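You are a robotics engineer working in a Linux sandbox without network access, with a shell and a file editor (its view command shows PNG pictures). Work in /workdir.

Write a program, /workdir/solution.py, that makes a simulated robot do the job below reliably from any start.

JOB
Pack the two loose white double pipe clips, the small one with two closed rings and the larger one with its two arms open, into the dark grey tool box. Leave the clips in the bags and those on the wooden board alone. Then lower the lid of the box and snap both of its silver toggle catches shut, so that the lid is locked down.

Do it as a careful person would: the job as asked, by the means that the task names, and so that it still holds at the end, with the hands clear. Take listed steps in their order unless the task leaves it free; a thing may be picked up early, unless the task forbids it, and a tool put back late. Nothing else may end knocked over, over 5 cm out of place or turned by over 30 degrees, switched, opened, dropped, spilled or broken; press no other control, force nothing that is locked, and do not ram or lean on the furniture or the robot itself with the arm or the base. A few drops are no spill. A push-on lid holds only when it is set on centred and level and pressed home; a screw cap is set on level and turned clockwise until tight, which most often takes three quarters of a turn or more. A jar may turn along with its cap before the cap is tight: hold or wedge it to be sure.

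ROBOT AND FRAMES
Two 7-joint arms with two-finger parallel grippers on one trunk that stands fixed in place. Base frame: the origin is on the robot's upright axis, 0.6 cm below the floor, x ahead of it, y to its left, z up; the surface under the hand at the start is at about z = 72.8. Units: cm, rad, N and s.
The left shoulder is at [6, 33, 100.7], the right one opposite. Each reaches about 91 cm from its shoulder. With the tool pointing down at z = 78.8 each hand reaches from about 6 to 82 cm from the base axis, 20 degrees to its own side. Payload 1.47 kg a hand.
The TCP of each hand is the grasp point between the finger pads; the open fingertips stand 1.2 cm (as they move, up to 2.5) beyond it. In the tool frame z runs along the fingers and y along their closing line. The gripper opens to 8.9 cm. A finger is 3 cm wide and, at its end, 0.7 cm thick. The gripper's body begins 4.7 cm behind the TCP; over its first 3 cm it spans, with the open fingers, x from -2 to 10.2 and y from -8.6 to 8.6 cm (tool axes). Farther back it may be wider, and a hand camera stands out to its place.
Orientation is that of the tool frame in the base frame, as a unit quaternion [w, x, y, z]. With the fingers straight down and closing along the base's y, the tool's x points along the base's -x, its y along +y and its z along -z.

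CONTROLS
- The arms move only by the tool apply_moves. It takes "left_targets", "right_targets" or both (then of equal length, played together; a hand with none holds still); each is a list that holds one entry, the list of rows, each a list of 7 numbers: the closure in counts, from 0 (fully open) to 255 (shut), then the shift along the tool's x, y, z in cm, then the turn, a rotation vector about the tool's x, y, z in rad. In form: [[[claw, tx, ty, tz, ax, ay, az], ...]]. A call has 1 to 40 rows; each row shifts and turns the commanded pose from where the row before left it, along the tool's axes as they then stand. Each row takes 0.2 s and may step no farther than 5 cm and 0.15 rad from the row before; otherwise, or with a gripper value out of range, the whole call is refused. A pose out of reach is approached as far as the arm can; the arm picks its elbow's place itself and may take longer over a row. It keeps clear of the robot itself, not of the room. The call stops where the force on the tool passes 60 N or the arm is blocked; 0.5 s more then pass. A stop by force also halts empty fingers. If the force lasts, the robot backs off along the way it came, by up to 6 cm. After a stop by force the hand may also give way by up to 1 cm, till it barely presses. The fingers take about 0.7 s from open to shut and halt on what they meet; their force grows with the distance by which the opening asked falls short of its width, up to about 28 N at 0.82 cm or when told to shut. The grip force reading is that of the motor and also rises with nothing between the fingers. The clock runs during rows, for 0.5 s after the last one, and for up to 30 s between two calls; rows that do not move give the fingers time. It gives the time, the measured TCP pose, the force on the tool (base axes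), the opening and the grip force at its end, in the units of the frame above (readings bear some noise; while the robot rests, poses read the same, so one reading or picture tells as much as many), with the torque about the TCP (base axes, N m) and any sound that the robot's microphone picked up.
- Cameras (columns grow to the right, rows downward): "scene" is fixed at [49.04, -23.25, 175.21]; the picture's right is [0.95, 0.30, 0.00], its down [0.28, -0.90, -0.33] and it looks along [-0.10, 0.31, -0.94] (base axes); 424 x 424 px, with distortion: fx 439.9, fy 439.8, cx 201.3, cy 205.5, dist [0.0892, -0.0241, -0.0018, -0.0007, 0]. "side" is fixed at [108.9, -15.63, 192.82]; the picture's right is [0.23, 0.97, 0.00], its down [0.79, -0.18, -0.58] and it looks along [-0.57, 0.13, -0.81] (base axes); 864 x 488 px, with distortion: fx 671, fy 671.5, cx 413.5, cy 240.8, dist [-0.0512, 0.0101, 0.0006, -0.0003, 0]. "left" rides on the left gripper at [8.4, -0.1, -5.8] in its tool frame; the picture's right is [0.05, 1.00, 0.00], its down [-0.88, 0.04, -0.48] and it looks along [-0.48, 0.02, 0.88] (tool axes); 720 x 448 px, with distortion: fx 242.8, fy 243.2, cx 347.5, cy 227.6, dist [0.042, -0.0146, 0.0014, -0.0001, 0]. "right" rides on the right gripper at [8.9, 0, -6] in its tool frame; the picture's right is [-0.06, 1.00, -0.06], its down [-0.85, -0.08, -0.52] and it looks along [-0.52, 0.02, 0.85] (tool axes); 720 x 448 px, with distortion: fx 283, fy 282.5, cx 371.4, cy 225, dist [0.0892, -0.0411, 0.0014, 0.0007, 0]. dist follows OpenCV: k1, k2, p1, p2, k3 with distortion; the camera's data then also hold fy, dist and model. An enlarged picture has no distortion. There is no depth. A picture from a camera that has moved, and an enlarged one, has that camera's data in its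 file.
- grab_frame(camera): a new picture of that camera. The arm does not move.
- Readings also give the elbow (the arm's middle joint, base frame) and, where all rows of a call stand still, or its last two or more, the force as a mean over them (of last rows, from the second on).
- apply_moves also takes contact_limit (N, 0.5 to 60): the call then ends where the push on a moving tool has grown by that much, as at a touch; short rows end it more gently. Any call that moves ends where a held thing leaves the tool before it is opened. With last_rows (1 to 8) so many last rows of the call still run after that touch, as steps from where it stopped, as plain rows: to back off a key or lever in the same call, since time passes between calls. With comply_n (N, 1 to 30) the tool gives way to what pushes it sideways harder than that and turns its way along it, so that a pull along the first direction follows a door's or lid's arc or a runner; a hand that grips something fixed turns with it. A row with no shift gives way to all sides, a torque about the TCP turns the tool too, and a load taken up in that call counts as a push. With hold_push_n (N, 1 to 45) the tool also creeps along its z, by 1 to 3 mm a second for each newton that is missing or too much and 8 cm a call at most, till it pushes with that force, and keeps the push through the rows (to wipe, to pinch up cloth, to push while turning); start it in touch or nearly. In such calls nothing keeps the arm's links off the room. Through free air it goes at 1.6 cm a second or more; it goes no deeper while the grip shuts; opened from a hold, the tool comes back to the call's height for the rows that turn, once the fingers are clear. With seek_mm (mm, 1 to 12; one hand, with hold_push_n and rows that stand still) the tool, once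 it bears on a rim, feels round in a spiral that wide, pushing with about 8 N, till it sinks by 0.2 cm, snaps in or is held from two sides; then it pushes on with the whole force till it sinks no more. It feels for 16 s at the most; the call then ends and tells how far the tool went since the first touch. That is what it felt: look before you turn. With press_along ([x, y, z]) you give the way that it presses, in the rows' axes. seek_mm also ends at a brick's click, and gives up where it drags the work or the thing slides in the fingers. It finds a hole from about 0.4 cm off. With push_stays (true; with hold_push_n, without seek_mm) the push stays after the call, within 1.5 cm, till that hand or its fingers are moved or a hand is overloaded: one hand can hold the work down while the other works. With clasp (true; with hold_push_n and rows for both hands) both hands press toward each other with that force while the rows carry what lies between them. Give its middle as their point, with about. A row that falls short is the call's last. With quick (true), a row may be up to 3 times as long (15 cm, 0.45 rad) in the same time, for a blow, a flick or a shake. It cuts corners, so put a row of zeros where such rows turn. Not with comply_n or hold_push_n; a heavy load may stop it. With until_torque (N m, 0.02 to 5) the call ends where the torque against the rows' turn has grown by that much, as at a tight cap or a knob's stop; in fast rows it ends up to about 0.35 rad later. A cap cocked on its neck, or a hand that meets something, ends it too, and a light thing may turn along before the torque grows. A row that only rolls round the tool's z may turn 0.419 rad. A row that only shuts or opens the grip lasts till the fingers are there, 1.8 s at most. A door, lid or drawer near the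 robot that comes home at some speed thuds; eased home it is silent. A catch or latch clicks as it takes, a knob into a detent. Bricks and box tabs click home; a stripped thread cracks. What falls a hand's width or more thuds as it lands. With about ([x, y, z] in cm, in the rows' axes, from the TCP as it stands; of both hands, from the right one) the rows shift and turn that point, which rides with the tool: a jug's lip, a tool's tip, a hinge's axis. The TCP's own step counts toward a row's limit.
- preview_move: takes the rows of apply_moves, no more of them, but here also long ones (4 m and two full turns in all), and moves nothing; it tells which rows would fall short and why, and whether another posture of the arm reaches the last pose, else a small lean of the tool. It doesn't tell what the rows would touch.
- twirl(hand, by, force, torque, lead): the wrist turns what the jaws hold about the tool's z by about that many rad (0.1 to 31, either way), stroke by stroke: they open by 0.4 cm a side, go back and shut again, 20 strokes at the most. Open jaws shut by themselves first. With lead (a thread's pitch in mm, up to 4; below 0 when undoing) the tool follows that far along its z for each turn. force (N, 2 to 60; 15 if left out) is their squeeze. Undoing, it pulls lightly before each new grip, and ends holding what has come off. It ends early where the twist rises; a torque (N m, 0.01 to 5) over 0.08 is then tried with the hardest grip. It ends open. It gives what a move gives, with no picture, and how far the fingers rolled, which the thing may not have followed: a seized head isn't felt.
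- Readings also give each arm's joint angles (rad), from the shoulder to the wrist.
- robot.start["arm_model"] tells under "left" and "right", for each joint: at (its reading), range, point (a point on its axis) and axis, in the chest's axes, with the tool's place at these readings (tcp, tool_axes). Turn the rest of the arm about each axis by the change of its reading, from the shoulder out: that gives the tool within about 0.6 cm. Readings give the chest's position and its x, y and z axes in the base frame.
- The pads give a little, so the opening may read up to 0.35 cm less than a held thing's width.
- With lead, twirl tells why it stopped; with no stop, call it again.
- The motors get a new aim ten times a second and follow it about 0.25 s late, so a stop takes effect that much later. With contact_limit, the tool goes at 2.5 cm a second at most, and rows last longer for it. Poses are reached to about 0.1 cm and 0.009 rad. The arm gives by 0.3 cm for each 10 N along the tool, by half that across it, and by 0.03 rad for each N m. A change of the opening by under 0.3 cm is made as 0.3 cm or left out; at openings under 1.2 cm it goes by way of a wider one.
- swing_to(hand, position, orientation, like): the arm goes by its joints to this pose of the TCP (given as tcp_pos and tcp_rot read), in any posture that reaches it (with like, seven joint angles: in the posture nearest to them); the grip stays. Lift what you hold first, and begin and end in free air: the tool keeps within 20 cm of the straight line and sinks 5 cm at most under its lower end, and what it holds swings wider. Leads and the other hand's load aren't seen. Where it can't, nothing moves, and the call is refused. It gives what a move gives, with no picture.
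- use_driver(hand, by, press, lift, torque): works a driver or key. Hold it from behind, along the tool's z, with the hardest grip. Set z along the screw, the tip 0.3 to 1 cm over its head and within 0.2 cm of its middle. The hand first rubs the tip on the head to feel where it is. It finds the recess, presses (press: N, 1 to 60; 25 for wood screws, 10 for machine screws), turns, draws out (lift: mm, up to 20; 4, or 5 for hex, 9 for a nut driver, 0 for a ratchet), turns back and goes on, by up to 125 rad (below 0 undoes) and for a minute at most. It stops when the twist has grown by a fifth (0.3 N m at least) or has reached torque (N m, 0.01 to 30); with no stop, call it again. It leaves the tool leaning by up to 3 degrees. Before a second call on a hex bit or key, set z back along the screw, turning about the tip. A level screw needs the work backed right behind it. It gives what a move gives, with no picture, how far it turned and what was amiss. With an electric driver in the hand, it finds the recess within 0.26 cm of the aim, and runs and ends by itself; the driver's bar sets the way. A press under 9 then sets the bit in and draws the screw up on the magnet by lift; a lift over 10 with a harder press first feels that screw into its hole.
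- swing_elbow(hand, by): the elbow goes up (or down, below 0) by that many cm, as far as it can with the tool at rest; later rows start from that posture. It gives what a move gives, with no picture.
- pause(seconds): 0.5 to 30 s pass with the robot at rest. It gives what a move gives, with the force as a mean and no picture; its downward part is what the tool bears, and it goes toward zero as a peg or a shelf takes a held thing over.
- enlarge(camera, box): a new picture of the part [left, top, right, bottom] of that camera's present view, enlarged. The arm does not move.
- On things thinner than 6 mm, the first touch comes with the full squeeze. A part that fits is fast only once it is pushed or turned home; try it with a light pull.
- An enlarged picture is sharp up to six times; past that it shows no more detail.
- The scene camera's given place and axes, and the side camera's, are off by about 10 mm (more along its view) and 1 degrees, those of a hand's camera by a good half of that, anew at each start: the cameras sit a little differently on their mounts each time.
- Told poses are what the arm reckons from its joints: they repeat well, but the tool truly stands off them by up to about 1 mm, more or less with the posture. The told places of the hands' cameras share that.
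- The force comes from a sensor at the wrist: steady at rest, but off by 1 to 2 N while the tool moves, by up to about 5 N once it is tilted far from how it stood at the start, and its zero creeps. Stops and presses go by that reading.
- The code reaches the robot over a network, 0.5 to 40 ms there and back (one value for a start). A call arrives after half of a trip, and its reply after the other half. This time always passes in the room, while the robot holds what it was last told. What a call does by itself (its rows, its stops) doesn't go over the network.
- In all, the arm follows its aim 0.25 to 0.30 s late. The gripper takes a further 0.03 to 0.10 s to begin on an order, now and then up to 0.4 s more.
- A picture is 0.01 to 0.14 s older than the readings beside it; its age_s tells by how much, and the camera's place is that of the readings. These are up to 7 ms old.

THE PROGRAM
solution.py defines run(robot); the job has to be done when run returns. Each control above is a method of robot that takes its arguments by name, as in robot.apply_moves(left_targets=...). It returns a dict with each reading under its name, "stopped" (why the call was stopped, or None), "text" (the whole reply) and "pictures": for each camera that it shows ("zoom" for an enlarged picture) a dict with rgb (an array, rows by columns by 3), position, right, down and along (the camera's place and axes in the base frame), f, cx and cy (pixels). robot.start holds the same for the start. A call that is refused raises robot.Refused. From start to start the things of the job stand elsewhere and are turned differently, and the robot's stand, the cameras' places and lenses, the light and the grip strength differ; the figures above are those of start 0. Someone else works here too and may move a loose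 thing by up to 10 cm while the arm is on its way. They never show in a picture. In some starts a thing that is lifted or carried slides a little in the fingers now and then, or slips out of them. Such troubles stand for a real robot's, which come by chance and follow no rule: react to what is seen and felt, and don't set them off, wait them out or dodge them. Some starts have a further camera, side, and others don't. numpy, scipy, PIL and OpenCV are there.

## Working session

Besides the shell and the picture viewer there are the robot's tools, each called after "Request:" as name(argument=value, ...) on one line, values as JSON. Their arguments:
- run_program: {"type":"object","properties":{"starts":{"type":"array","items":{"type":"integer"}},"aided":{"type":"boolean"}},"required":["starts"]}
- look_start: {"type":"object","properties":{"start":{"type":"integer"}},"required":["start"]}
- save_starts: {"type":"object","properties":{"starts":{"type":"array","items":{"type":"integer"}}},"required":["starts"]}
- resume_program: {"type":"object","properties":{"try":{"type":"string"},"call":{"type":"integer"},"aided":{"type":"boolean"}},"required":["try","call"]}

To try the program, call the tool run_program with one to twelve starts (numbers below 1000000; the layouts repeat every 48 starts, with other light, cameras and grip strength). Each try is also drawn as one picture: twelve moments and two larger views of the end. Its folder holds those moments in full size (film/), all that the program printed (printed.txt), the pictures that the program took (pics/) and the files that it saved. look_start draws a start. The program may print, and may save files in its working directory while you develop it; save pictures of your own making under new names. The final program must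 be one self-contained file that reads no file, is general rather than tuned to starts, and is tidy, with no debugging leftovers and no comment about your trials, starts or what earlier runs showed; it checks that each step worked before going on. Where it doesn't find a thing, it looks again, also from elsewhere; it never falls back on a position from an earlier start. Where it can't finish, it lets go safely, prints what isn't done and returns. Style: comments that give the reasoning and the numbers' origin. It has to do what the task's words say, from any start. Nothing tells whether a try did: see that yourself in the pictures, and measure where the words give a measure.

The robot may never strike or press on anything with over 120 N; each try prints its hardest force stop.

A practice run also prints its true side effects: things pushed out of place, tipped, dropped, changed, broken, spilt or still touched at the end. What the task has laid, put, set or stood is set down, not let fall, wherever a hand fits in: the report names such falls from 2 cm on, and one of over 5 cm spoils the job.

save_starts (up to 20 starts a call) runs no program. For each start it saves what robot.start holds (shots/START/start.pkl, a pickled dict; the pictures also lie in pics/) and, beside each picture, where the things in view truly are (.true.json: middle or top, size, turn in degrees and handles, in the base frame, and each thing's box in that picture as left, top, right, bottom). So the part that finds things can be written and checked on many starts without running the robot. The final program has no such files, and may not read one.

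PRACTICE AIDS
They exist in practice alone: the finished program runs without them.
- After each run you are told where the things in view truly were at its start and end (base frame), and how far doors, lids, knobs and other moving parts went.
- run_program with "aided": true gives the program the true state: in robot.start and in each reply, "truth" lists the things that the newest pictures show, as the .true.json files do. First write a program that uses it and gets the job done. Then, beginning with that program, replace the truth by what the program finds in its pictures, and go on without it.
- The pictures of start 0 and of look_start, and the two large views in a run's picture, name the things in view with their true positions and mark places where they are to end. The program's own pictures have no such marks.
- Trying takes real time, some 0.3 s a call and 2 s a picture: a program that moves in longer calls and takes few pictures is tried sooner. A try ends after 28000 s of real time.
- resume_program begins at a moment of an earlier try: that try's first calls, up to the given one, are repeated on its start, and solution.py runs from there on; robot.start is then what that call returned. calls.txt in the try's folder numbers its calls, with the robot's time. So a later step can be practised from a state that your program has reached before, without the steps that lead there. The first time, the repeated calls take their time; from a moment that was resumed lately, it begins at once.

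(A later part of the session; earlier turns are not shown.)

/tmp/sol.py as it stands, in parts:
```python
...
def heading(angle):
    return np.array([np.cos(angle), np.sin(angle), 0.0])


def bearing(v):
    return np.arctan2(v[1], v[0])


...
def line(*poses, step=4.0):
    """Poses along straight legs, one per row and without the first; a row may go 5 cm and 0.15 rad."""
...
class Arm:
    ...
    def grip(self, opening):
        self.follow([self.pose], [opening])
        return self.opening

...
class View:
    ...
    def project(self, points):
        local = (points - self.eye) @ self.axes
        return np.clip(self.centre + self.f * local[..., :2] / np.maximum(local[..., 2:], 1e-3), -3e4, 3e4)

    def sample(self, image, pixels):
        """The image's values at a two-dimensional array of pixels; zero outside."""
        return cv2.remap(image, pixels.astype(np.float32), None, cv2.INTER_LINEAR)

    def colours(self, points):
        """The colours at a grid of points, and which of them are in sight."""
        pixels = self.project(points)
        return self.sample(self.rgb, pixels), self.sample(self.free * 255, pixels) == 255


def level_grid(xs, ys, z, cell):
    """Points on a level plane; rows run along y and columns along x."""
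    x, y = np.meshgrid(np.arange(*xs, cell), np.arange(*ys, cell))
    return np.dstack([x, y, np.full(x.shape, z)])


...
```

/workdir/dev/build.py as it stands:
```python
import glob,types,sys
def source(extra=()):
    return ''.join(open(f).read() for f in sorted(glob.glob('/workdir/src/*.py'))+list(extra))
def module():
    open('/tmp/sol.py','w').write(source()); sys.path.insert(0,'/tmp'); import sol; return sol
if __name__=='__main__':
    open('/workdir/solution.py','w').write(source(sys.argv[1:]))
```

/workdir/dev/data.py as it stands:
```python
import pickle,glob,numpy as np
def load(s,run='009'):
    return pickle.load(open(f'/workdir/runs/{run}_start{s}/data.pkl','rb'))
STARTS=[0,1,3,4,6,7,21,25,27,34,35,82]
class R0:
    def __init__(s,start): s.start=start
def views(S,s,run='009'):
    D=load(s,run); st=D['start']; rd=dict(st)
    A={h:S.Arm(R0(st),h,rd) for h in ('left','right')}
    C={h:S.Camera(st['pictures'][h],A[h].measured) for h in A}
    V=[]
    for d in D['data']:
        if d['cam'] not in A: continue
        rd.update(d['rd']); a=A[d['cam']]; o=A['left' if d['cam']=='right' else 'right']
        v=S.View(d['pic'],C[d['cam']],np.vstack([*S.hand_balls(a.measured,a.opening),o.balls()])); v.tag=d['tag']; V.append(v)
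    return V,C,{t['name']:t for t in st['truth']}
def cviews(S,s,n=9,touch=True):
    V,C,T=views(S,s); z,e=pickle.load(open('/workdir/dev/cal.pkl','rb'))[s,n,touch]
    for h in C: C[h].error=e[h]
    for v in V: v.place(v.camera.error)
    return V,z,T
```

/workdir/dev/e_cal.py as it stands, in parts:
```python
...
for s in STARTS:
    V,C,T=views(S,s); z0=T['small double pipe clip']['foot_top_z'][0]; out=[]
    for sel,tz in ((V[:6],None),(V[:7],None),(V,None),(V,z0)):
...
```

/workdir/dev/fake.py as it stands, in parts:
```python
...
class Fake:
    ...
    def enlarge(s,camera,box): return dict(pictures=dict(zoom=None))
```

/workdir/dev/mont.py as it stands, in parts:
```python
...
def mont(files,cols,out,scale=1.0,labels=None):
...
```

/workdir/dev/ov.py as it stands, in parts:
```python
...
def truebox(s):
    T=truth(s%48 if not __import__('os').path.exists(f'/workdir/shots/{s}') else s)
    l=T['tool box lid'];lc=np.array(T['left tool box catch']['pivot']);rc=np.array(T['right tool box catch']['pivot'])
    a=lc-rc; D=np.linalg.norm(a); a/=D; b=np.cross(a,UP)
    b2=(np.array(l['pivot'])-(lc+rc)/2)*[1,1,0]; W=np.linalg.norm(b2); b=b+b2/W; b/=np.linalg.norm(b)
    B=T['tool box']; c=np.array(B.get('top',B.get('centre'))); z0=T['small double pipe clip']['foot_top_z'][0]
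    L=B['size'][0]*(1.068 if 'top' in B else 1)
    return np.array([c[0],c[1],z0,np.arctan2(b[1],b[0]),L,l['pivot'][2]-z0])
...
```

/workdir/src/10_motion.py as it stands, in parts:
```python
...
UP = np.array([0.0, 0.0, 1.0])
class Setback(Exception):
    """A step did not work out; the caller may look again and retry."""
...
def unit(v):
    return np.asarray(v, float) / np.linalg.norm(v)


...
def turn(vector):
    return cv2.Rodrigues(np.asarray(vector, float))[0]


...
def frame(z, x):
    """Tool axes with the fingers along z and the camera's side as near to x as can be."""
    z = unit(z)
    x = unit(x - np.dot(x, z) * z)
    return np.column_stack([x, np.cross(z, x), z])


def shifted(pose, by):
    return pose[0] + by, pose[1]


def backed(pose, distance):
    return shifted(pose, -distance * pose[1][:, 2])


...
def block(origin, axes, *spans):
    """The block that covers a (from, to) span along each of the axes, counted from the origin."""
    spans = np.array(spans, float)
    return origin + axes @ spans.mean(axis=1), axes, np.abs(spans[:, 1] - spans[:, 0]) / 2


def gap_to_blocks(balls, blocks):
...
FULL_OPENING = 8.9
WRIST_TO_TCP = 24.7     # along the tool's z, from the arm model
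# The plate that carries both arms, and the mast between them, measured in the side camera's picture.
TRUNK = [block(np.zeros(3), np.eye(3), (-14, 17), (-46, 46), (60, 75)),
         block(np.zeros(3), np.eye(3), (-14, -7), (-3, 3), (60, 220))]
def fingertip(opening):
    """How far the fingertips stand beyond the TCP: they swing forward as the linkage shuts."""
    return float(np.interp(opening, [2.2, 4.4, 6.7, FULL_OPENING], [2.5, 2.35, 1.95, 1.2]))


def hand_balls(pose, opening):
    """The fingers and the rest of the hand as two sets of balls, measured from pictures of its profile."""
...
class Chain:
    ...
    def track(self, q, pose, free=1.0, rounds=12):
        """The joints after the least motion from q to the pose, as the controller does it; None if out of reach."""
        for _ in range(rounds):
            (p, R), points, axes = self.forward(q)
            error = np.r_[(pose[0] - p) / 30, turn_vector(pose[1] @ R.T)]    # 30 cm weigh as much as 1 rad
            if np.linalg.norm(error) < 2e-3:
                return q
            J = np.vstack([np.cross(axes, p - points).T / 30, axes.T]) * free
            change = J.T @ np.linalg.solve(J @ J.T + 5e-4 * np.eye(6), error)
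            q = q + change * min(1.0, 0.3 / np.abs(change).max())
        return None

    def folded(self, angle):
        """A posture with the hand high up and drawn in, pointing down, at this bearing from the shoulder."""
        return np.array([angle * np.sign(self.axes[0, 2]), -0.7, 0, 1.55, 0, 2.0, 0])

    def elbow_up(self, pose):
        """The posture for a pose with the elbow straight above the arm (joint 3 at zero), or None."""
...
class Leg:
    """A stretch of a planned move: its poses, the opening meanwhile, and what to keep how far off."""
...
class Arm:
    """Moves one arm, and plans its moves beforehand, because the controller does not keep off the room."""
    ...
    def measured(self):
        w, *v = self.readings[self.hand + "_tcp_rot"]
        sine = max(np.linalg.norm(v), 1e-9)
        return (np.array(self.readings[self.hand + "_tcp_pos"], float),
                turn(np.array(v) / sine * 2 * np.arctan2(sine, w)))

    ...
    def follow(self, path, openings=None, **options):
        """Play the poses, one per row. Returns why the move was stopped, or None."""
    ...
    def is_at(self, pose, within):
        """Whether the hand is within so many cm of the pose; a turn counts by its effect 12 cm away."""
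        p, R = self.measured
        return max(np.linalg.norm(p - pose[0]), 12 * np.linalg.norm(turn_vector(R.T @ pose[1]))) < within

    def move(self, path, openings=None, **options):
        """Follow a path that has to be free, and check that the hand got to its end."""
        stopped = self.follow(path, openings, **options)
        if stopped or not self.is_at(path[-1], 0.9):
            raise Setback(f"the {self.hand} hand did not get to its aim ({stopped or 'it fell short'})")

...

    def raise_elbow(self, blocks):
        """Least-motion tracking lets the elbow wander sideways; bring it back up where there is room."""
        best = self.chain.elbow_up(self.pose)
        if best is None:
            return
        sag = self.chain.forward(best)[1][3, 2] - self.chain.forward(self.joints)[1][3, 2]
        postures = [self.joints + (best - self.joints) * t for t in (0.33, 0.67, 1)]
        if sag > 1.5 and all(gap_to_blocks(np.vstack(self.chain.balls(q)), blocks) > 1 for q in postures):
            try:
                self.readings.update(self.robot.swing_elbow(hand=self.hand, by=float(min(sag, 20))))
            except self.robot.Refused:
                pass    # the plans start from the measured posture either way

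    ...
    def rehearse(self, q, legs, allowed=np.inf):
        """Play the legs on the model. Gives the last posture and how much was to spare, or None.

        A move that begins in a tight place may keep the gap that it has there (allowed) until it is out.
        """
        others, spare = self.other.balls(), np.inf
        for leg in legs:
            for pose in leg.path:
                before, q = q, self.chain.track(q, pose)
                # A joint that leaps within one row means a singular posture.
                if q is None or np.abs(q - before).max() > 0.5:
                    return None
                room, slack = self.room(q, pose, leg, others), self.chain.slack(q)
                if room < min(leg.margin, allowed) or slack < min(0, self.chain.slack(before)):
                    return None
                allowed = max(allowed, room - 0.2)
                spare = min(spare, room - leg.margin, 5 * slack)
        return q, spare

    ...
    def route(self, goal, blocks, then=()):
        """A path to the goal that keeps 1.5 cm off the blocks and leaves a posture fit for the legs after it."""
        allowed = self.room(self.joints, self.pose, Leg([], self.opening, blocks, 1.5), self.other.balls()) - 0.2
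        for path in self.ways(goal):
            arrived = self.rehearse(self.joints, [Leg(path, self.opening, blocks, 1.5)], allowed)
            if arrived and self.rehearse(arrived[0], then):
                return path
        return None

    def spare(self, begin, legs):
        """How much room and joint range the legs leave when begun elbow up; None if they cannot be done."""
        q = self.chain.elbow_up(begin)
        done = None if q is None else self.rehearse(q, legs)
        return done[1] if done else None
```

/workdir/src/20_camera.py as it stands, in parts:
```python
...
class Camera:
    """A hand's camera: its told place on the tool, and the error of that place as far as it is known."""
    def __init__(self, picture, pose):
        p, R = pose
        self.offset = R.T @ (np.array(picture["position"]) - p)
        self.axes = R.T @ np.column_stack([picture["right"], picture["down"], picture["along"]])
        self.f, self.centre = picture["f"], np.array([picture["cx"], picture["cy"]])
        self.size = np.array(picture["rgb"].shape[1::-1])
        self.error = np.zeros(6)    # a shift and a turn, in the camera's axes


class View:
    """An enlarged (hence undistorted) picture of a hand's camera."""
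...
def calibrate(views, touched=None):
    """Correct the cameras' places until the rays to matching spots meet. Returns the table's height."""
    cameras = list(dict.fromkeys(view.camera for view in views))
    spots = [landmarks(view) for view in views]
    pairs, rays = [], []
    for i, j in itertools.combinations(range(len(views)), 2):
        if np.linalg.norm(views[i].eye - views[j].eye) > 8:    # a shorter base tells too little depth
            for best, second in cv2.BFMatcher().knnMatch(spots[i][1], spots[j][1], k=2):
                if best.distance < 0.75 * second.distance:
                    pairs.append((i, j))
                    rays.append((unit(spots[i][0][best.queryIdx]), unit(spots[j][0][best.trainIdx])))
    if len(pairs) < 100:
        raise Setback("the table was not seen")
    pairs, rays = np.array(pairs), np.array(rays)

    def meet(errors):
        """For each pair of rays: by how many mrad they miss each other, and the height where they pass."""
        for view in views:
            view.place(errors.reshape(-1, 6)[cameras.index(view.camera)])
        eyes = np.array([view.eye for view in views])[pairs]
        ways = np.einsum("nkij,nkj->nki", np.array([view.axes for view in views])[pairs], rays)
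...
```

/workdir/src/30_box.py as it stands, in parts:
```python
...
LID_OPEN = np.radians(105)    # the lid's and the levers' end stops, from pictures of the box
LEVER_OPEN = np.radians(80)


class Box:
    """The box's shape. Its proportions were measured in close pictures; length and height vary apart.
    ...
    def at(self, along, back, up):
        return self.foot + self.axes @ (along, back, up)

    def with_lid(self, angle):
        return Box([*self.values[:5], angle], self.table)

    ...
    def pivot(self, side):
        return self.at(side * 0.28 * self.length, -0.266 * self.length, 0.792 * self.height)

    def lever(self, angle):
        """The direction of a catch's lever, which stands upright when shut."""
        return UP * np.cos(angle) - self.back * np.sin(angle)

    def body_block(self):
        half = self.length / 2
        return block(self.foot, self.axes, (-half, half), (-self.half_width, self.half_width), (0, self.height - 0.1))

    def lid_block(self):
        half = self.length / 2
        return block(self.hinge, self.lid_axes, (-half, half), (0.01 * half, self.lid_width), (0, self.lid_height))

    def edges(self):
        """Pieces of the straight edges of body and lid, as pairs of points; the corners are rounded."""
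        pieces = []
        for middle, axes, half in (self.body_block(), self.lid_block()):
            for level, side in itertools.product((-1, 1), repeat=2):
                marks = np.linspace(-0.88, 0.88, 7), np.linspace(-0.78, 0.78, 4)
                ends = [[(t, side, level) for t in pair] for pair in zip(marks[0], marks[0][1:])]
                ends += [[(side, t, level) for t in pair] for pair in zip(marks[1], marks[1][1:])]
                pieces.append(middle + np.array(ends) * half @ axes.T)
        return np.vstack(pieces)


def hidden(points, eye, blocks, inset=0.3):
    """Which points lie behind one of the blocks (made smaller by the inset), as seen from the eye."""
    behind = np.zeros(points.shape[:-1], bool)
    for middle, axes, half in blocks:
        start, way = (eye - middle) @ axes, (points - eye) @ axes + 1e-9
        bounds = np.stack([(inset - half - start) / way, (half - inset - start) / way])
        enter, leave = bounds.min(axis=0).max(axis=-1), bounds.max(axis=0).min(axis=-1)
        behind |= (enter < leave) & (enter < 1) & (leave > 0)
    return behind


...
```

View /tmp/a.png

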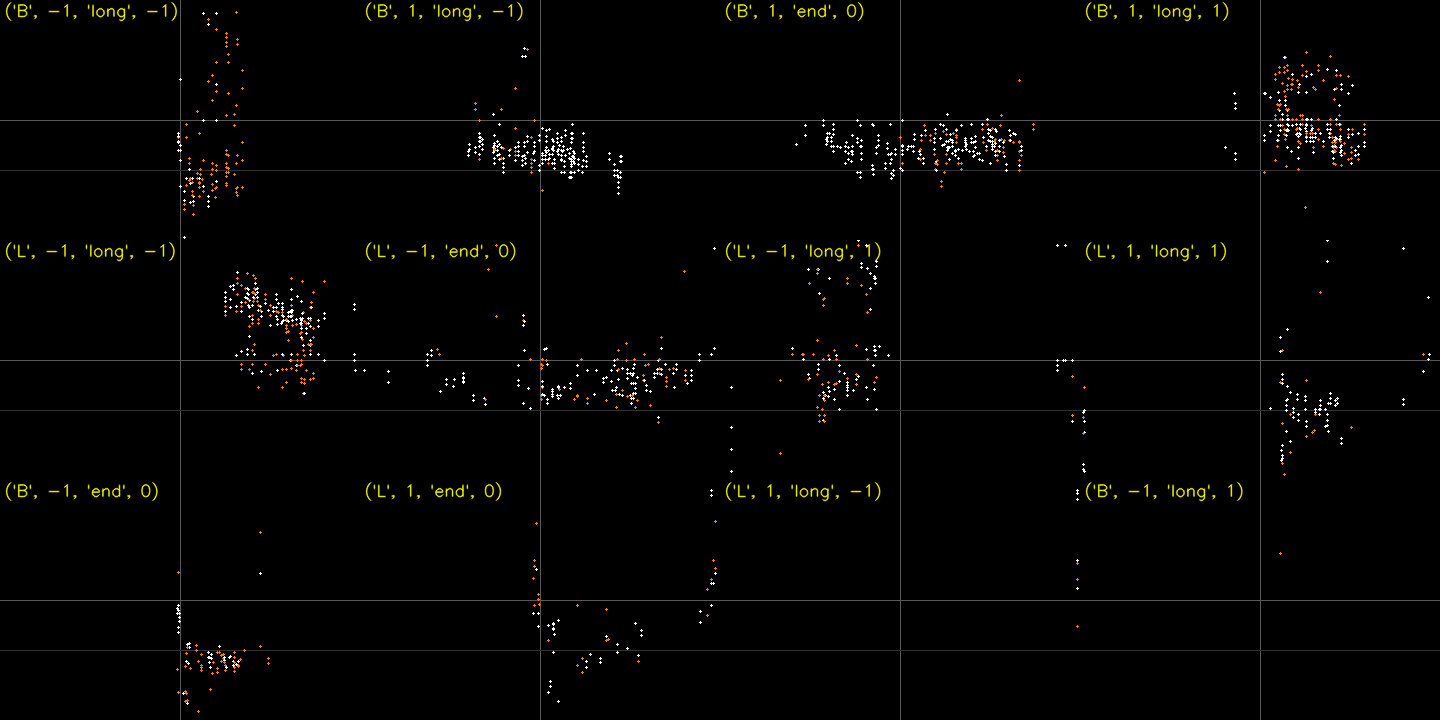

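```bash
cd /workdir && python3 - <<'E'
s=open('src/30_box.py').read()
old=s[s.index("    def edges(self):"):s.index("def hidden(")]
new='''    def edges(self):
        """Pieces of the straight edges of body and lid, as pairs of points.

        In pictures the rims show 0.7 % of the length inside the outline, the rounded bottom and top 1.2 %.
        """
        pieces, marks = [], (np.linspace(-0.88, 0.88, 7), np.linspace(-0.78, 0.78, 4))
        for (middle, axes, half), rim in ((self.body_block(), 1), (self.lid_block(), -1)):
            for level, side in itertools.product((-1, 1), repeat=2):
                inset = self.length * np.array((0.007, 0.007, 0) if level == rim else (0.012, 0.012, 0.005))
                ends = [[(t, side, level) for t in pair] for pair in zip(marks[0], marks[0][1:])]
                ends += [[(side, t, level) for t in pair] for pair in zip(marks[1], marks[1][1:])]
                pieces.append(middle + np.array(ends) * (half - inset) @ axes.T)
        return np.vstack(pieces)


'''
s=s.replace(old,new)
s+='''

def edge_marks(box, view, reach):
    """Where the picture has the box's edges, sought within reach (cm) of where the model has them.

    Gives the numbers of the pieces in sight, their normals and places along these in pixels, and their contrast.
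    """
    pieces = box.edges()
    ends = view.project(pieces)
    depth = (pieces.mean(axis=1) - view.eye) @ view.axes[:, 2]
    tangent = ends[:, 1] - ends[:, 0]
    seen = (view.sample(view.free, ends).all(axis=1) & (depth > 8) & (np.linalg.norm(tangent, axis=1) > 5)
            & ~hidden(pieces, view.eye, (box.body_block(), box.lid_block()), 0.015 * box.length).any(axis=1))
    if not seen.any():
        return np.zeros(0, int), np.zeros((0, 2)), np.zeros(0), np.zeros(0)
    ends, tangent, pixels_per_cm = ends[seen], tangent[seen], view.f / depth[seen]
    normal = tangent[:, ::-1] * (1, -1) / np.linalg.norm(tangent, axis=1, keepdims=True)
    offsets = np.arange(-reach - 0.3, reach + 0.31, 0.05)
    pixels = (ends[:, None, None, 0] + np.linspace(0, 1, 12)[:, None, None] * tangent[:, None, None]
              + offsets[:, None] * (normal * pixels_per_cm[:, None])[:, None, None])
    profile = view.sample(view.rgb, pixels.reshape(-1, len(offsets), 2)).reshape(*pixels.shape[:3], 3).mean(axis=1)
    # The root evens out the contrast of dark and of bright edges.
    profile = cv2.GaussianBlur(np.sqrt(profile), (9, 1), 1.5)
    slope = np.linalg.norm(profile[:, 8:-4] - profile[:, 4:-8], axis=2)
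    slope *= view.sample(view.free, pixels[:, 6, 12:]) * view.sample(view.free, pixels[:, 6, :-12])
    best = (slope * np.exp(-(offsets[6:-6] / reach) ** 2)).argmax(axis=1)
    places = np.sum(ends.mean(axis=1) * normal, axis=1) + offsets[6:-6][best] * pixels_per_cm
    return np.flatnonzero(seen), normal, places, slope[np.arange(len(best)), best]


def fit_box(box, views, leeway, reaches=(2.5, 1.6, 1.0, 0.6, 0.6)):
    """Draw the model's edges onto the pictures'; leeway says how far each value may be off.

    Returns the box and the share of its edges in sight that the pictures bear out.
    """
    first, leeway = box.values, np.array(leeway)

    def misses(steps):
        middles = Box(first + steps * leeway, box.table).edges().mean(axis=1)
        return np.concatenate([(np.sum(view.project(middles[numbers]) * normal, axis=1) - places)
                               * ((middles[numbers] - view.eye) @ view.axes[:, 2]) / view.f
                               for view, (numbers, normal, places, _) in zip(views, marks)])

    steps = np.zeros(6)
    for reach in reaches:
        marks = [edge_marks(box, view, reach) for view in views]
        weight = np.clip(np.concatenate([mark[3] for mark in marks]) / 1.5, 0, 1)    # the wood's grain gives about 0.4
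        if len(weight) < 8:
            return box, 0.0
        steps = least_squares(lambda s: np.r_[weight * misses(s), 0.05 * s], steps, loss="cauchy", f_scale=reach / 4).x
        box = Box(first + steps * leeway, box.table)
    return box, float(np.mean(weight * (np.abs(misses(steps)) < 0.3)))


def find_open_box(views, table):
    """The best fit among the likely places, with the hinge on either long side."""
    fits = [fit_box(Box([x, y, yaw + flip, length + 1.5, height, LID_OPEN], table), views, (2, 2, 0.1, 3, 2, 0.05))
            for x, y, yaw, length, height in rim_candidates(views, table) for flip in (0, np.pi)]
    return fits
'''
open('src/30_box.py','w').write(s)
E
cat > dev/e_fit.py <<'E'
import sys,time,cv2; sys.path.insert(0,'/workdir/dev')
from data import *; import build; S=build.module(); from mont import mont; from ov import truebox
np.set_printoptions(precision=2,suppress=True,linewidth=200)
def diff(B,tb,lid=105):
    d=B.values-[*tb[[0,1,3,4,5]],np.radians(lid)]; d[2]=(np.degrees(d[2])+180)%360-180; d[5]=np.degrees(d[5]); return d
if __name__=='__main__':
  for s in STARTS:
    V,z,T=cviews(S,s,6,False); tb=truebox(s); t=time.time()
    F=sorted(S.find_open_box(V[:6],z),key=lambda f:-f[1]); t=time.time()-t
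    V,z,T=cviews(S,s); B,q=S.fit_box(S.Box(F[0][0].values,z),V,(2,2,.1,3,2,.05),(1,.6,.6))
    print(s,diff(F[0][0],tb),np.array([f[1] for f in F[:3]]),diff(B,tb),f'{q:.2f} {t:.1f}')
E
python3 dev/e_fit.py
```

```text
0 [-0.03  0.07 -0.04  0.22 -0.04 -0.84] [0.85 0.68 0.67] [ 0.05  0.1  -0.06  0.17 -0.03 -0.72] 0.85 1.9
1 [-0.09 -0.    0.03  0.18 -0.01 -0.63] [0.89 0.63 0.56] [ 0.08  0.05 -0.02  0.07 -0.18 -0.42] 0.89 1.9
3 [ 0.23  0.02 -0.38 -0.13  0.01 -0.35] [0.88 0.62 0.35] [ 0.09  0.04 -0.28  0.05  0.01 -0.35] 0.88 1.8
4 [-0.02 -0.02  0.27  0.1  -0.06 -0.45] [0.83 0.68 0.6 ] [ 0.13  0.01  0.01  0.13 -0.13 -0.01] 0.85 2.0
6 [-0.05 -0.07 -0.16 -0.19  0.04 -0.11] [0.8  0.52 0.4 ] [-0.1  -0.04 -0.04 -0.15  0.09  0.01] 0.80 1.9
7 [-0.03  0.22 -0.02  0.02 -0.13 -0.27] [0.88 0.57 0.3 ] [-0.04  0.2  -0.23  0.07 -0.06 -0.22] 0.86 1.8
21 [-0.12  0.09  0.23  0.28 -0.03 -0.57] [0.83 0.8  0.57] [ 0.06  0.04 -0.09  0.19 -0.12 -0.31] 0.84 1.8
25 [-0.2  -0.1  -0.    0.16 -0.09  0.03] [0.83 0.53 0.27] [-0.04 -0.12  0.04 -0.07 -0.11  0.07] 0.86 1.9
27 [-0.02  0.13  0.03  0.04  0.03 -0.18] [0.87 0.86 0.62] [ 0.03  0.1   0.07 -0.07  0.01 -0.1 ] 0.87 1.8
34 [-0.21  0.11  0.09  0.14 -0.09 -0.35] [0.93 0.58 0.42] [-0.14  0.14  0.09  0.14 -0.07 -0.15] 0.92 1.8
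35 [ 0.21 -0.04 -0.09 -0.49 -0.07 -0.25] [0.8  0.61 0.22] [ 0.03 -0.01 -0.03 -0.21 -0.01 -0.33] 0.80 1.7
82 [-0.34  0.09  0.18  0.04  0.09 -0.54] [0.85 0.53 0.36] [-0.23  0.05  0.17  0.05 -0.06 -0.5 ] 0.83 1.8
```

```bash
cd /workdir && ls src dev && cat > dev/e_shape.py <<'E'
import sys,time,cv2; sys.path.insert(0,'/workdir/dev')
from data import *; import build; S=build.module(); from mont import mont
np.set_printoptions(precision=2,suppress=True,linewidth=200)
acc={'small':[],'large':[]}
for s in STARTS:
    V,z,T=cviews(S,s)
    for v in V[7:]:
        t=T[v.tag+' double pipe clip']; c=np.array(t['centre']); c[2]=t['foot_top_z'][1]; u=S.heading(np.radians(t['yaw'])); w=np.cross(S.UP,u); Ln=t['size'][0]
        X,Y=np.meshgrid(np.arange(-.75,.75,.002),np.arange(.8,-.35,-.002)); rgb,_=v.colours(c+Ln*(X[...,None]*u+Y[...,None]*w)); acc[v.tag].append(rgb)
        if s in(0,1,6): print(v.tag,t['size'],t['foot_top_z'])
ims=[]
for k,L in acc.items():
    g=[np.clip(x.min(2).astype('f4')/np.percentile(x.min(2)[300:500,200:550],90),0,1).astype('f4') for x in L]; ref=g[5]; out=[]
    for x in g:
        M=np.eye(2,3,dtype='f4')
        try: _,M=cv2.findTransformECC(ref,x,M,cv2.MOTION_AFFINE,(3,100,1e-5),None,15)
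        except Exception: continue
        out.append((cv2.warpAffine(x,M,x.shape[::-1],flags=cv2.WARP_INVERSE_MAP|1),M))
    print(k,np.array([[*(M@[375,400,1]-[375,400])*.002*6.6,M[0,0],M[1,1]] for _,M in out]).T)
    im=cv2.cvtColor((np.median([o for o,_ in out],0)*255).astype('u1'),cv2.COLOR_GRAY2BGR); gr=im.copy()
    for x in range(-7,8): cv2.line(gr,(375+50*x,0),(375+50*x,999),(255,128,0)); cv2.putText(im,str(x*10),(375+50*x,12),0,.4,(0,255,255))
    for y in range(-3,8): cv2.line(gr,(0,400-50*y),(999,400-50*y),(255,128,0)); cv2.putText(im,str(y*10),(0,400-50*y),0,.4,(0,255,255))
    ims.append(cv2.addWeighted(im,.7,gr,.3,0)); np.save(f'/tmp/shape_{k}.npy',np.median([o for o,_ in out],0))
mont(ims,2,'/tmp/a.png')
E
python3 dev/e_shape.py
```

```text
dev:
build.py
cal.pkl
data.py
e_cal.py
e_fit.py
e_hull.py
e_off.py
e_rim.py
fake.py
kin.py
lib0.py
mont.py
ov.py
summ.py
t_collect.py

src:
10_motion.py
20_camera.py
30_box.py
small [6.1, 2.0, 1.4] [72.8, 74.2]
large [6.5, 2.6, 1.5] [72.8, 74.2]
small [6.6, 2.2, 1.6] [79.6, 81.2]
large [7.0, 2.8, 1.7] [79.6, 81.3]
small [5.9, 2.0, 1.3] [71.3, 72.6]
large [6.3, 2.5, 1.4] [71.3, 72.7]
small [[ 0.06  0.04 -0.13  0.03 -0.03  0.    0.05  0.14 -0.05 -0.01 -0.01  0.02]
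 [-0.11 -0.09  0.05 -0.27 -0.26  0.   -0.06 -0.04 -0.01 -0.03 -0.12 -0.12]
 [ 1.    1.    1.    0.99  1.    1.    1.    1.    0.99  1.    0.99  1.  ]
 [ 0.98  0.99  0.99  0.98  0.98  1.    1.    1.    0.97  1.    0.98  1.  ]]
large [[-0.08  0.04 -0.13 -0.14  0.13 -0.    0.01 -0.09 -0.05  0.03 -0.02 -0.04]
 [ 0.15 -0.18 -0.06 -0.2   0.03 -0.   -0.26  0.05 -0.13 -0.09 -0.13 -0.15]
 [ 0.99  1.    1.    1.    1.    1.    1.    0.99  0.99  1.    1.    1.  ]
 [ 0.74  1.    1.    0.99  1.    1.    1.    0.95  0.99  0.99  0.93  1.  ]]
```

View /tmp/a.png

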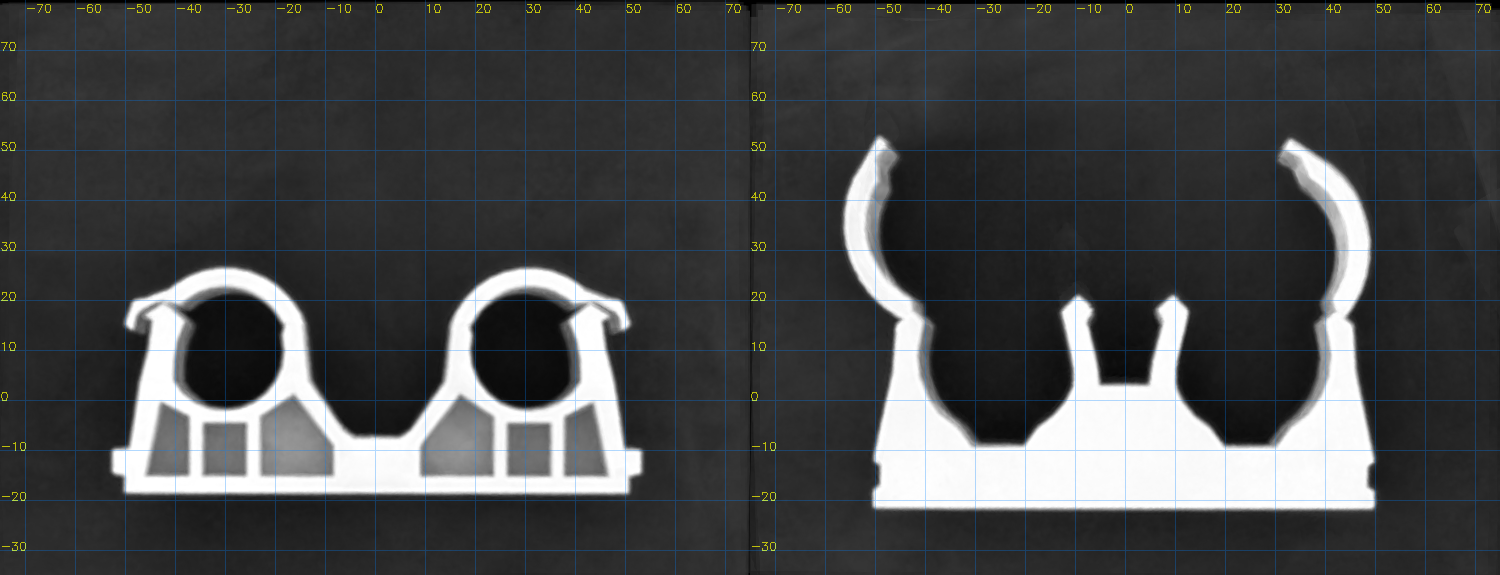

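```bash
cd /workdir && cat > src/40_clips.py <<'E'


# --------------------------------------------------------------------------- the clips
# Outlines traced from close pictures, in hundredths of the clip's length, about the middle of the grip.
# "half" is mirrored to the other side; "lengths" spans the sizes in cm, with a margin.
CLIPS = {
    "small": dict(half=[(0, -22), (51, -22), (51, -13), (45, 10), (50, 12), (48, 17), (41, 19), (30, 23), (20, 20),
                        (14, 11), (13, 0), (6, -10), (0, -10)],
                  pockets=[[(9, -18), (45, -18), (43, -4), (30, -8), (17, -3), (9, -12)]],
                  holes=[(30, 7, 11)], arms=[], lengths=(5.3, 7.4)),
    "large": dict(half=[(0, -21), (50, -21), (50, -11), (45, 16), (40, 17), (39, 0), (30, -9), (20, -9), (10, 2),
                        (12, 20), (7, 20), (5, 3), (0, 3)],
                  pockets=[], holes=[], lengths=(5.7, 7.9),
                  arms=[[(-43, 17), (-51, 25), (-54, 35), (-53, 44), (-48, 51)],
                        [(42, 17), (46, 25), (46, 35), (41, 45), (33, 50)]]),
}
CLIP_THICKNESS = 0.23    # of the length
CLIP_WIDTH = 0.43


def silhouette(kind, attitude):
    """A clip as seen from above, 100 pixels long and with a rim of background, and the pixel of its middle."""
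    shape, middle = CLIPS[kind], np.array([70, 70])
    image = np.zeros((141, 141), np.float32)
    if attitude == "upright":
        image[59:82, 20:121] = 1
    else:
        cv2.fillPoly(image, [shape["half"] + middle], 1)
        for pocket in shape["pockets"]:
            cv2.fillPoly(image, [pocket + middle], 0.65)
        for x, y, radius in shape["holes"]:
            cv2.circle(image, (x, y) + middle, radius, 0, -1)
        image = np.maximum(image, image[:, ::-1])
        for arm in shape["arms"]:
            cv2.polylines(image, [arm * np.array((-1 if attitude == "flipped" else 1, 1)) + middle], False, 1, 5)
    x, y, width, height = cv2.boundingRect(np.uint8(image > 0))
    return image[y - 11:y + height + 11, x - 11:x + width + 11], middle - (x - 11, y - 11)


class Clip:
    """A sighting of a clip. Its axes: along its length, and across, from its foot to its rings or arms."""

    def __init__(self, kind, attitude, middle, yaw, length, likeness, contrast):
        self.kind, self.attitude, self.middle, self.length = kind, attitude, middle, length
        self.along, self.across = heading(yaw), heading(yaw + np.pi / 2)
        self.likeness, self.contrast = likeness, contrast
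        # Loose clips lie on dark wood. Film or the pale board behind a clip makes its ground over half as light.
        self.score = likeness * np.interp(contrast, [0.45, 0.65], [0.5, 1])


def match_clips(view, kind, around, radius, fine, attitudes=("flat", "flipped")):
    """The best places for a clip within the radius around a point of the surface that it lies on, best first."""
    cell, step, sizes = (0.1, 5, 7) if fine else (0.25, 10, 3)
    grid = around + level_grid((-radius - 5, radius + 5), (-radius - 5, radius + 5), 1.3, cell)
    rgb, seen = view.colours(grid)
    white, size, found = rgb.min(axis=2).astype(np.float32), len(grid), []    # wood has next to no blue
    patterns = []
    for attitude, length in itertools.product(attitudes, np.linspace(*CLIPS[kind]["lengths"], 2 * sizes + 1)[1::2]):
        if attitude != "flipped" or CLIPS[kind]["arms"]:
            (image, middle), scale = silhouette(kind, attitude), length / 100 / cell
            image = cv2.resize(image, None, fx=scale, fy=scale, interpolation=cv2.INTER_AREA)
            patterns.append((attitude, length, image, (middle + 0.5) * scale - 0.5))
    for degrees in range(0, 360, step):
        spin = cv2.getRotationMatrix2D((size / 2, size / 2), degrees, 1)
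        spun = cv2.warpAffine(white, spin, (size, size))
        for attitude, length, image, middle in patterns:
            _, likeness, _, (x, y) = cv2.minMaxLoc(cv2.matchTemplate(spun, image, cv2.TM_CCOEFF_NORMED))
            patch = spun[y:y + image.shape[0], x:x + image.shape[1]]
            contrast = 1 - (np.median(patch[image < 0.1]) + 1) / (np.median(patch[image > 0.8]) + 1)
            place = grid[0, 0, :2] + cell * cv2.invertAffineTransform(spin) @ (*(middle + (x, y)), 1)
            found.append(Clip(kind, attitude, np.r_[place, around[2]], np.radians(degrees), length, likeness, contrast))
    return best_apart(found)


def best_apart(clips):
    kept = []
    for clip in sorted(clips, key=lambda clip: -clip.score):
        if all(np.linalg.norm(clip.middle - other.middle) > 4 for other in kept):
            kept.append(clip)
    return kept
E
cat > dev/e_clip.py <<'E'
import sys,time,cv2; sys.path.insert(0,'/workdir/dev')
from data import *; import build; S=build.module(); from mont import mont
np.set_printoptions(precision=2,suppress=True,linewidth=200)
def rep(F,t):
    c=np.array(t['centre']); d=[np.linalg.norm((f.middle-c)[:2]) for f in F]; g=[f for f,x in zip(F,d) if x<2]; b=[f for f,x in zip(F,d) if x>=2]
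    return (f'{g[0].likeness:.2f}/{g[0].contrast:.2f}' if g else '  ----   ')+(f' x{b[0].score:.2f}' if b else '      ')
for s in STARTS:
    V,z,T=cviews(S,s,6,False)
    for k,v in zip(('small','large'),V[7:]):
        t=T[k+' double pipe clip']; o=[]; t0=time.time()
        for i in (1,4,6): o.append(rep(S.match_clips(V[i],k,np.r_[V[i].eye[:2],z],38,False),t))
        t1=time.time(); F=S.match_clips(v,k,np.r_[v.eye[:2],z],6,True); f=F[0]; d=f.middle-t['centre']
        print(s,k,*o,'|',rep(F,t),np.array([d@f.along,d@f.across,(np.degrees(S.bearing(f.along))-t['yaw']+180)%360-180,f.length-t['size'][0]]),f.attitude,f'{(t1-t0)/3:.1f} {time.time()-t1:.1f}')
E
python3 dev/e_clip.py
```

```text
0 small 0.80/0.69 x0.56 0.78/0.73 x0.57 0.80/0.81 x0.55 | 0.92/0.83 x0.43 [ 0.1   0.23 -1.   -0.05] flat 0.2 0.3
0 large 0.80/0.80 x0.56 0.72/0.81 x0.62 0.81/0.80 x0.58 | 0.76/0.82 x0.44 [-0.17  0.1   0.   -0.01] flat 0.3 0.6
1 small 0.82/0.75 x0.56 0.83/0.81 x0.57 0.83/0.81 x0.56 | 0.90/0.86 x0.46 [-0.06  0.25  0.    0.05] flat 0.2 0.3
1 large 0.85/0.81 x0.60 0.81/0.84 x0.59 0.84/0.85 x0.57 | 0.92/0.83 x0.47 [-0.02  0.03 -3.    0.11] flat 0.3 0.6
3 small 0.80/0.79 x0.62 0.80/0.84 x0.56 0.78/0.82 x0.54 | 0.90/0.87 x0.51 [-0.04  0.01  0.   -0.05] flat 0.2 0.3
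3 large 0.84/0.85 x0.62 0.85/0.86 x0.62 0.83/0.85 x0.56 | 0.96/0.86 x0.48 [-0.29 -0.06  0.    0.01] flat 0.3 0.6
4 small 0.81/0.69 x0.60 0.79/0.78 x0.61 0.75/0.75 x0.60 | 0.88/0.85 x0.46 [ 0.2   0.3  -1.    0.05] flat 0.2 0.3
4 large 0.89/0.82 x0.59 0.88/0.83 x0.60 0.87/0.83 x0.59 | 0.92/0.84 x0.43 [0.14 0.12 3.   0.11] flat 0.3 0.6
6 small 0.78/0.64 x0.61 0.75/0.65 x0.62 0.78/0.72 x0.56 | 0.88/0.80 x0.40 [-0.06  0.5   1.   -0.15] flat 0.1 0.3
6 large 0.89/0.73 x0.60 0.86/0.77 x0.58 0.88/0.80 x0.53 | 0.91/0.81 x0.44 [ 0.13 -0.    1.   -0.13] flat 0.4 0.6
7 small 0.85/0.75 x0.54 0.91/0.80 x0.57 0.82/0.81 x0.57 | 0.87/0.82 x0.55 [ 0.06  0.2   1.   -0.05] flat 0.2 0.3
7 large 0.81/0.82 x0.57 0.85/0.84 x0.61 0.85/0.83 x0.59 | 0.95/0.87 x0.49 [-0.07 -0.05 -1.   -0.01] flat 0.3 0.6
21 small 0.80/0.62 x0.55 0.79/0.71 x0.61 0.79/0.80 x0.59 | 0.86/0.81 x0.34 [ 0.01  0.16 -2.    0.05] flat 0.2 0.3
21 large 0.75/0.70 x0.64 0.87/0.76 x0.59 0.87/0.76 x0.55 | 0.95/0.80 x0.59 [0.15 0.21 1.   0.11] flat 0.4 0.7
25 small 0.82/0.65 x0.58 0.80/0.74 x0.58 0.83/0.73 x0.58 | 0.85/0.84 x0.47 [0.08 0.12 2.   0.15] flat 0.2 0.3
25 large 0.82/0.81 x0.58 0.82/0.82 x0.62 0.72/0.82 x0.55 | 0.77/0.83 x0.53 [-0.17  0.01  2.   -0.13] flat 0.4 0.6
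27 small 0.80/0.62 x0.51 0.81/0.79 x0.61 0.80/0.83 x0.50 | 0.82/0.85 x0.42 [-0.05  0.35 -1.    0.05] flat 0.2 0.3
27 large   ----    x0.59 0.85/0.83 x0.56   ----    x0.54 | 0.94/0.88 x0.49 [-0.09  0.23  0.    0.11] flat 0.4 0.6
34 small 0.83/0.73 x0.59 0.88/0.79 x0.57 0.90/0.78 x0.57 | 0.90/0.84 x0.41 [ 0.12  0.27  0.   -0.15] flat 0.2 0.3
34 large 0.83/0.80 x0.64 0.85/0.80 x0.61 0.88/0.82 x0.58 | 0.92/0.84 x0.55 [-0.15  0.01 -2.   -0.11] flat 0.4 0.6
35 small   ----    x0.55 0.85/0.80 x0.57 0.89/0.82 x0.55 | 0.91/0.84 x0.54 [-0.05  0.19  0.   -0.25] flat 0.2 0.3
35 large 0.87/0.79 x0.65 0.84/0.81 x0.60 0.88/0.82 x0.58 | 0.94/0.82 x0.59 [-0.14 -0.    1.   -0.2 ] flat 0.4 0.7
82 small 0.76/0.62 x0.57 0.86/0.79 x0.58 0.91/0.81 x0.62 | 0.92/0.85 x0.32 [0.09 0.29 0.   0.15] flat 0.2 0.3
82 large   ----    x0.61 0.83/0.79 x0.64 0.91/0.83 x0.60 | 0.91/0.84 x0.51 [-0.12  0.11 -2.   -0.11] flat 0.4 0.7
```

```bash
cd /workdir && python3 - <<'E'
s=open('src/30_box.py').read()
s=s.replace('''    def edges(self):''','''    def lid_blocks(self):
        """The lid with its carrying handle, and the lip and the two keepers on its front."""
        length, origin, axes = self.length, self.hinge, self.lid_axes
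        front = (self.lid_width, 0.545 * length), (-0.11 * self.height, 0.2 * self.height)
        return [self.lid_block(), block(origin, axes, (-0.33 * length, 0.33 * length), *front),
                block(origin, axes, (-0.21 * length, 0.21 * length), (0.23 * length, 0.3 * length),
                      (self.lid_height, self.lid_height + 3.5))]

    def lever_block(self, side):
        """All the room that a catch's lever may take, wherever it stands."""
        half, reach = self.lever_width / 2, self.lever_length + 0.2
        return block(self.pivot(side), self.axes, (-half, half), (-reach, 0), (-0.3, reach))

    def blocks(self, hollow=False):
        body = [self.body_block()]
        if hollow:
            long, wide, high = np.array([-1, 1]) * self.length / 2, np.array([-1, 1]) * self.half_width, (0, self.height)
            body = [block(self.foot, self.axes, (end, end * 0.97), wide, high) for end in long]
            body += [block(self.foot, self.axes, long, (side, side * 0.94), high) for side in wide]
        return body + self.lid_blocks() + [self.lever_block(-1), self.lever_block(1)]

    def covers(self, point):
        along, back, _ = (point - self.foot) @ self.axes
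        return abs(along) < self.length / 2 and abs(back) < self.half_width

    def edges(self):''')
s=s[:s.index("def find_open_box")]+'''def find_open_box(views, table):
    """The best fit among the likely places, with the hinge on either long side and the lid more or less open."""
    fits = [fit_box(Box([x, y, yaw + flip, length + 1.5, height, lid], table), views, (2, 2, 0.1, 3, 2, 0.1))
            for x, y, yaw, length, height in rim_candidates(views, table)
            for flip in (0, np.pi) for lid in LID_OPEN - np.radians([0, 12, 24, 36])]
    return max(fits, key=lambda fit: fit[1])


def refit_box(box, views, search):
    """Fit a box of known size anew: where it was, and with search also at other lid angles and up to 12 cm away."""
    def best(changes):
        return max((fit_box(Box(box.values + change, box.table), views, (2, 2, 0.1, 0.01, 0.01, 0.15))
                    for change in changes), key=lambda fit: fit[1])

    fit = best([np.zeros(6)])
    angles = [(0, 0, 0, 0, 0, lid - box.lid) for lid in np.linspace(0, LID_OPEN, 11)]
    places = [(x, y, yaw, 0, 0, 0) for x in range(-12, 13, 4) for y in range(-12, 13, 4) for yaw in (-0.25, 0, 0.25)
              if np.hypot(x, y) < 13]
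    for changes in (angles, places):
        if search and fit[1] < BOX_CERTAIN:
            fit = max(fit, best(changes), key=lambda fit: fit[1])
    return fit
'''
s=s.replace('''LEVER_OPEN = np.radians(80)
''','''LEVER_OPEN = np.radians(80)
BOX_LIKELY, BOX_CERTAIN = 0.55, 0.7    # shares of the model's edges that show: a true fit has about 0.85
''')
open('src/30_box.py','w').write(s)

s=open('src/10_motion.py').read()
s=s.replace('''        p, R = pose
        q = self.folded(bearing(p - WRIST_TO_TCP * R[:, 2] - self.shoulder)) + [0, 0.7, 0, 0.2, 0, -0.8, 0]
''','''        p, R = pose
        wrist = p - WRIST_TO_TCP * R[:, 2] - self.shoulder
        if np.linalg.norm(wrist) > WRIST_REACH:
            return None
        q = self.folded(bearing(wrist)) + [0, 0.7, 0, 0.2, 0, -0.8, 0]
''')
s=s.replace('''WRIST_TO_TCP = 24.7     # along the tool's z, from the arm model
''','''WRIST_TO_TCP = 24.7     # along the tool's z, from the arm model
WRIST_REACH = 73.0      # from the shoulder, likewise
''')
s=s.replace('''        allowed = self.room(self.joints, self.pose, Leg([], self.opening, blocks, 1.5), self.other.balls()) - 0.2
''','''        arrival = Leg([goal], self.opening, blocks, 1.5)
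        if not self.can_do(goal, [arrival, *then]):
            return None
        allowed = self.room(self.joints, self.pose, arrival, self.other.balls()) - 0.2
''')
s=s[:s.index("    def spare(self")]+'''    def can_do(self, begin, legs):
        """Whether the legs can be done when begun elbow up."""
        q = self.chain.elbow_up(begin)
        return q is not None and self.rehearse(q, legs) is not None
'''
s=s.replace('''Gives the last posture and how much was to spare, or None.''','''Gives the last posture, or None if they cannot be done.''')
s=s.replace("others, spare = self.other.balls(), np.inf","others = self.other.balls()").replace("                spare = min(spare, room - leg.margin, 5 * slack)\n        return q, spare","        return q")
s=s.replace("if arrived and self.rehearse(arrived[0], then):","if arrived is not None and self.rehearse(arrived, then) is not None:")
open('src/10_motion.py','w').write(s)
E
cat >> src/40_clips.py <<'E'


def free_ground(view, clip):
    """A function that gives, for points, how far they are from anything else that lies on the table near the clip."""
    cell = 0.2
    grid = clip.middle + level_grid((-14, 14), (-14, 14), 1.0, cell)
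    rgb, seen = view.colours(grid)
    red, blue = (cv2.blur(rgb[..., channel].astype(np.float32), (3, 3)) for channel in (0, 2))
    wood = seen & (blue < 0.62 * red)
    # The pale floor beyond the table's edge is no obstacle: it lies outside the hull of the wood.
    table = np.zeros(wood.shape, np.uint8)
    if wood.any():
        cv2.fillConvexPoly(table, cv2.convexHull(cv2.findNonZero(np.uint8(wood))), 1)
    along, across = ((grid - clip.middle) @ axis / clip.length for axis in (clip.along, clip.across))
    itself = (np.abs(along) < 0.66) & (across > -0.32) & (across < (0.62 if CLIPS[clip.kind]["arms"] else 0.33))
    things = seen & ~wood & (blue > 70) & ~itself & (cv2.erode(table, np.ones((5, 5))) > 0)
    things = cv2.morphologyEx(np.uint8(things), cv2.MORPH_OPEN, np.ones((3, 3)))
    distance = np.minimum(cell * cv2.distanceTransform(1 - things, cv2.DIST_L2, 5), 20)

    def gap(points):
        columns, rows = np.clip(np.rint((points[:, :2] - grid[0, 0, :2]) / cell).astype(int), 0, len(grid) - 1).T
        return distance[rows, columns]

    return gap
E
cat > src/50_holds.py <<'E'


# --------------------------------------------------------------------------- ways to take hold
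CLUTTER_HEIGHT = 6.0    # the tallest fittings and bags on the table


def slab(top):
    """The table, or the table with what is on it, up to this height; it begins ahead of the robot's plate."""
    return block(np.zeros(3), np.eye(3), (25, 150), (-150, 150), (0, top))


def fingertips_on(point, axes, opening):
    """The pose that has the fingertips round the point, with their lowest corner at the point's level."""
    dip = 1.5 * abs(axes[2, 0]) + (opening / 2 + 0.7) * abs(axes[2, 1])
    return point + UP * dip - axes[:, 2] * fingertip(opening), axes


class Grasp:
    """A way to take a clip: across its middle, which needs least room, or else by the two ends of its foot."""

    def __init__(self, clip, endwise, facing, roll, pitch):
        upright = clip.attitude == "upright"
        self.width = clip.length * (1.02 if endwise else CLIP_THICKNESS if upright else CLIP_WIDTH)
        self.opening = min(self.width + 1.8, FULL_OPENING)
        self.cost = endwise + 4 * abs(roll) + 12 * pitch ** 2
        axes = frame(-UP, facing * (clip.across if endwise else clip.along)) @ turn((roll, 0, 0)) @ turn((0, pitch, 0))
        point = clip.middle - (endwise and not upright) * 0.14 * clip.length * clip.across
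        self.touching = fingertips_on(point, axes, self.opening)
        self.holding = shifted(fingertips_on(point, axes, self.width), 0.25 * UP)
        self.offset = self.holding[0] - clip.middle


def grasps(clip, ground, blocks):
    """The grasps that keep off the box, best first: little lean, and room beside the neighbouring things."""
    rated = []
    for endwise, facing, pitch in itertools.product((False, True), (1, -1), (0, 0.13, -0.13, 0.26, -0.26, 0.39, -0.39)):
        for roll in (0,) if endwise else (0, 0.16, -0.16):    # with more, the upper finger would pass over the clip
            grasp = Grasp(clip, endwise, facing, roll, pitch)
            balls = np.vstack(hand_balls(grasp.touching, grasp.opening))
            low = balls[balls[:, 2] - balls[:, 3] < clip.middle[2] + CLUTTER_HEIGHT - 1]
            room, ground_room = gap_to_blocks(balls, blocks), (ground(low) - low[:, 3]).min()
            if room > 0.6:
                rated.append((grasp.cost - 0.5 * min(room, 1.5) - 5 * min(ground_room, 0.6), grasp))
    return [grasp for _, grasp in sorted(rated, key=lambda pair: pair[0])]


def set_downs(grasp, box, taken, shoulder):
    """Spots on the box's floor with the pose that lays the held clip there, best first.

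    Best is level, with room for the hand between the walls, clear of the spots taken, and near the arm.
    """
    blocks, rated = box.blocks(hollow=True), []
    spots = [box.at(along * (box.length / 2 - 5.5), back * (box.half_width - 6), box.floor - box.table)
             for along in np.linspace(-1, 1, 13) for back in np.linspace(-1, 1, 5)]
    # At 0.34 rad one end of the clip lands first, and its middle has about 1 cm left to settle.
    tilts = [np.zeros(3)] + [size * axis for size in (0.17, -0.17, 0.34, -0.34) for axis in (box.along, box.back)]
    square = bearing(box.along) - bearing(grasp.holding[1][:, 0])
    for tilt, yaw in itertools.product(tilts, np.arange(12) * np.pi / 6):
        rotation = turn(tilt) @ turn(UP * (square + yaw))
        pose = rotation @ grasp.offset + UP * 3.5 * np.linalg.norm(tilt), rotation @ grasp.holding[1]
        balls = np.vstack(hand_balls(pose, grasp.opening))
        for spot in spots:
            stretch = np.linalg.norm(backed(pose, WRIST_TO_TCP)[0] + spot - shoulder)
            room = gap_to_blocks(balls + (*spot, 0), blocks) if stretch < WRIST_REACH else 0
            if room > 0.7:
                crowding = sum(max(0, 10 - np.linalg.norm(spot - other)) for other in taken)
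                cost = 6 * np.linalg.norm(tilt) - min(room, 2.0) + crowding + 0.02 * stretch
                rated.append((cost, spot, shifted(pose, spot)))
    return [entry[1:] for entry in sorted(rated, key=lambda entry: entry[0])]


def lid_legs(box, stations):
    """Legs through (lid angle, pose, opening) stations, with the lid standing at each one's angle."""
    fixed = [slab(box.table + CLUTTER_HEIGHT), box.lever_block(-1), box.lever_block(1)]
    return [Leg(line(before, pose, step=2.0), opening, fixed, 0.4, [box.body_block(), *box.with_lid(angle).lid_blocks()])
            for (_, before, _), (angle, pose, opening) in zip(stations, stations[1:])]


def arc(start, end):
    """Angles from start to end in steps of up to 4 degrees."""
    return np.linspace(start, end, int(abs(start - end) / np.radians(4)) + 2)


class LidHold:
    """A planned hold on the lid: the pose to begin from, and legs to reach in, to swing the lid and to let go."""

    def __init__(self, box, reach, swing, release, width):
        self.begin, self.opening, self.width = reach[1], reach[2], width
        self.end = release[-1][0]
        self.reach = lid_legs(box, [reach, (*swing[0][:2], self.opening)])
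        self.swing = lid_legs(box, swing)
        self.release = lid_legs(box, swing[-1:] + release)
        self.legs = self.reach + self.swing + self.release


def lid_clamp(box, side, slant, facing):
    """Clamp the lid's whole height at one end and bring it down. Pushed or held loosely, it would drag the box.

    The lower finger ends up between lid and box. It then tips into a ramp, 0.3 cm clear of the box's
    rim, and draws back so that the lid slides down it; drawn out level, it would take the box along.
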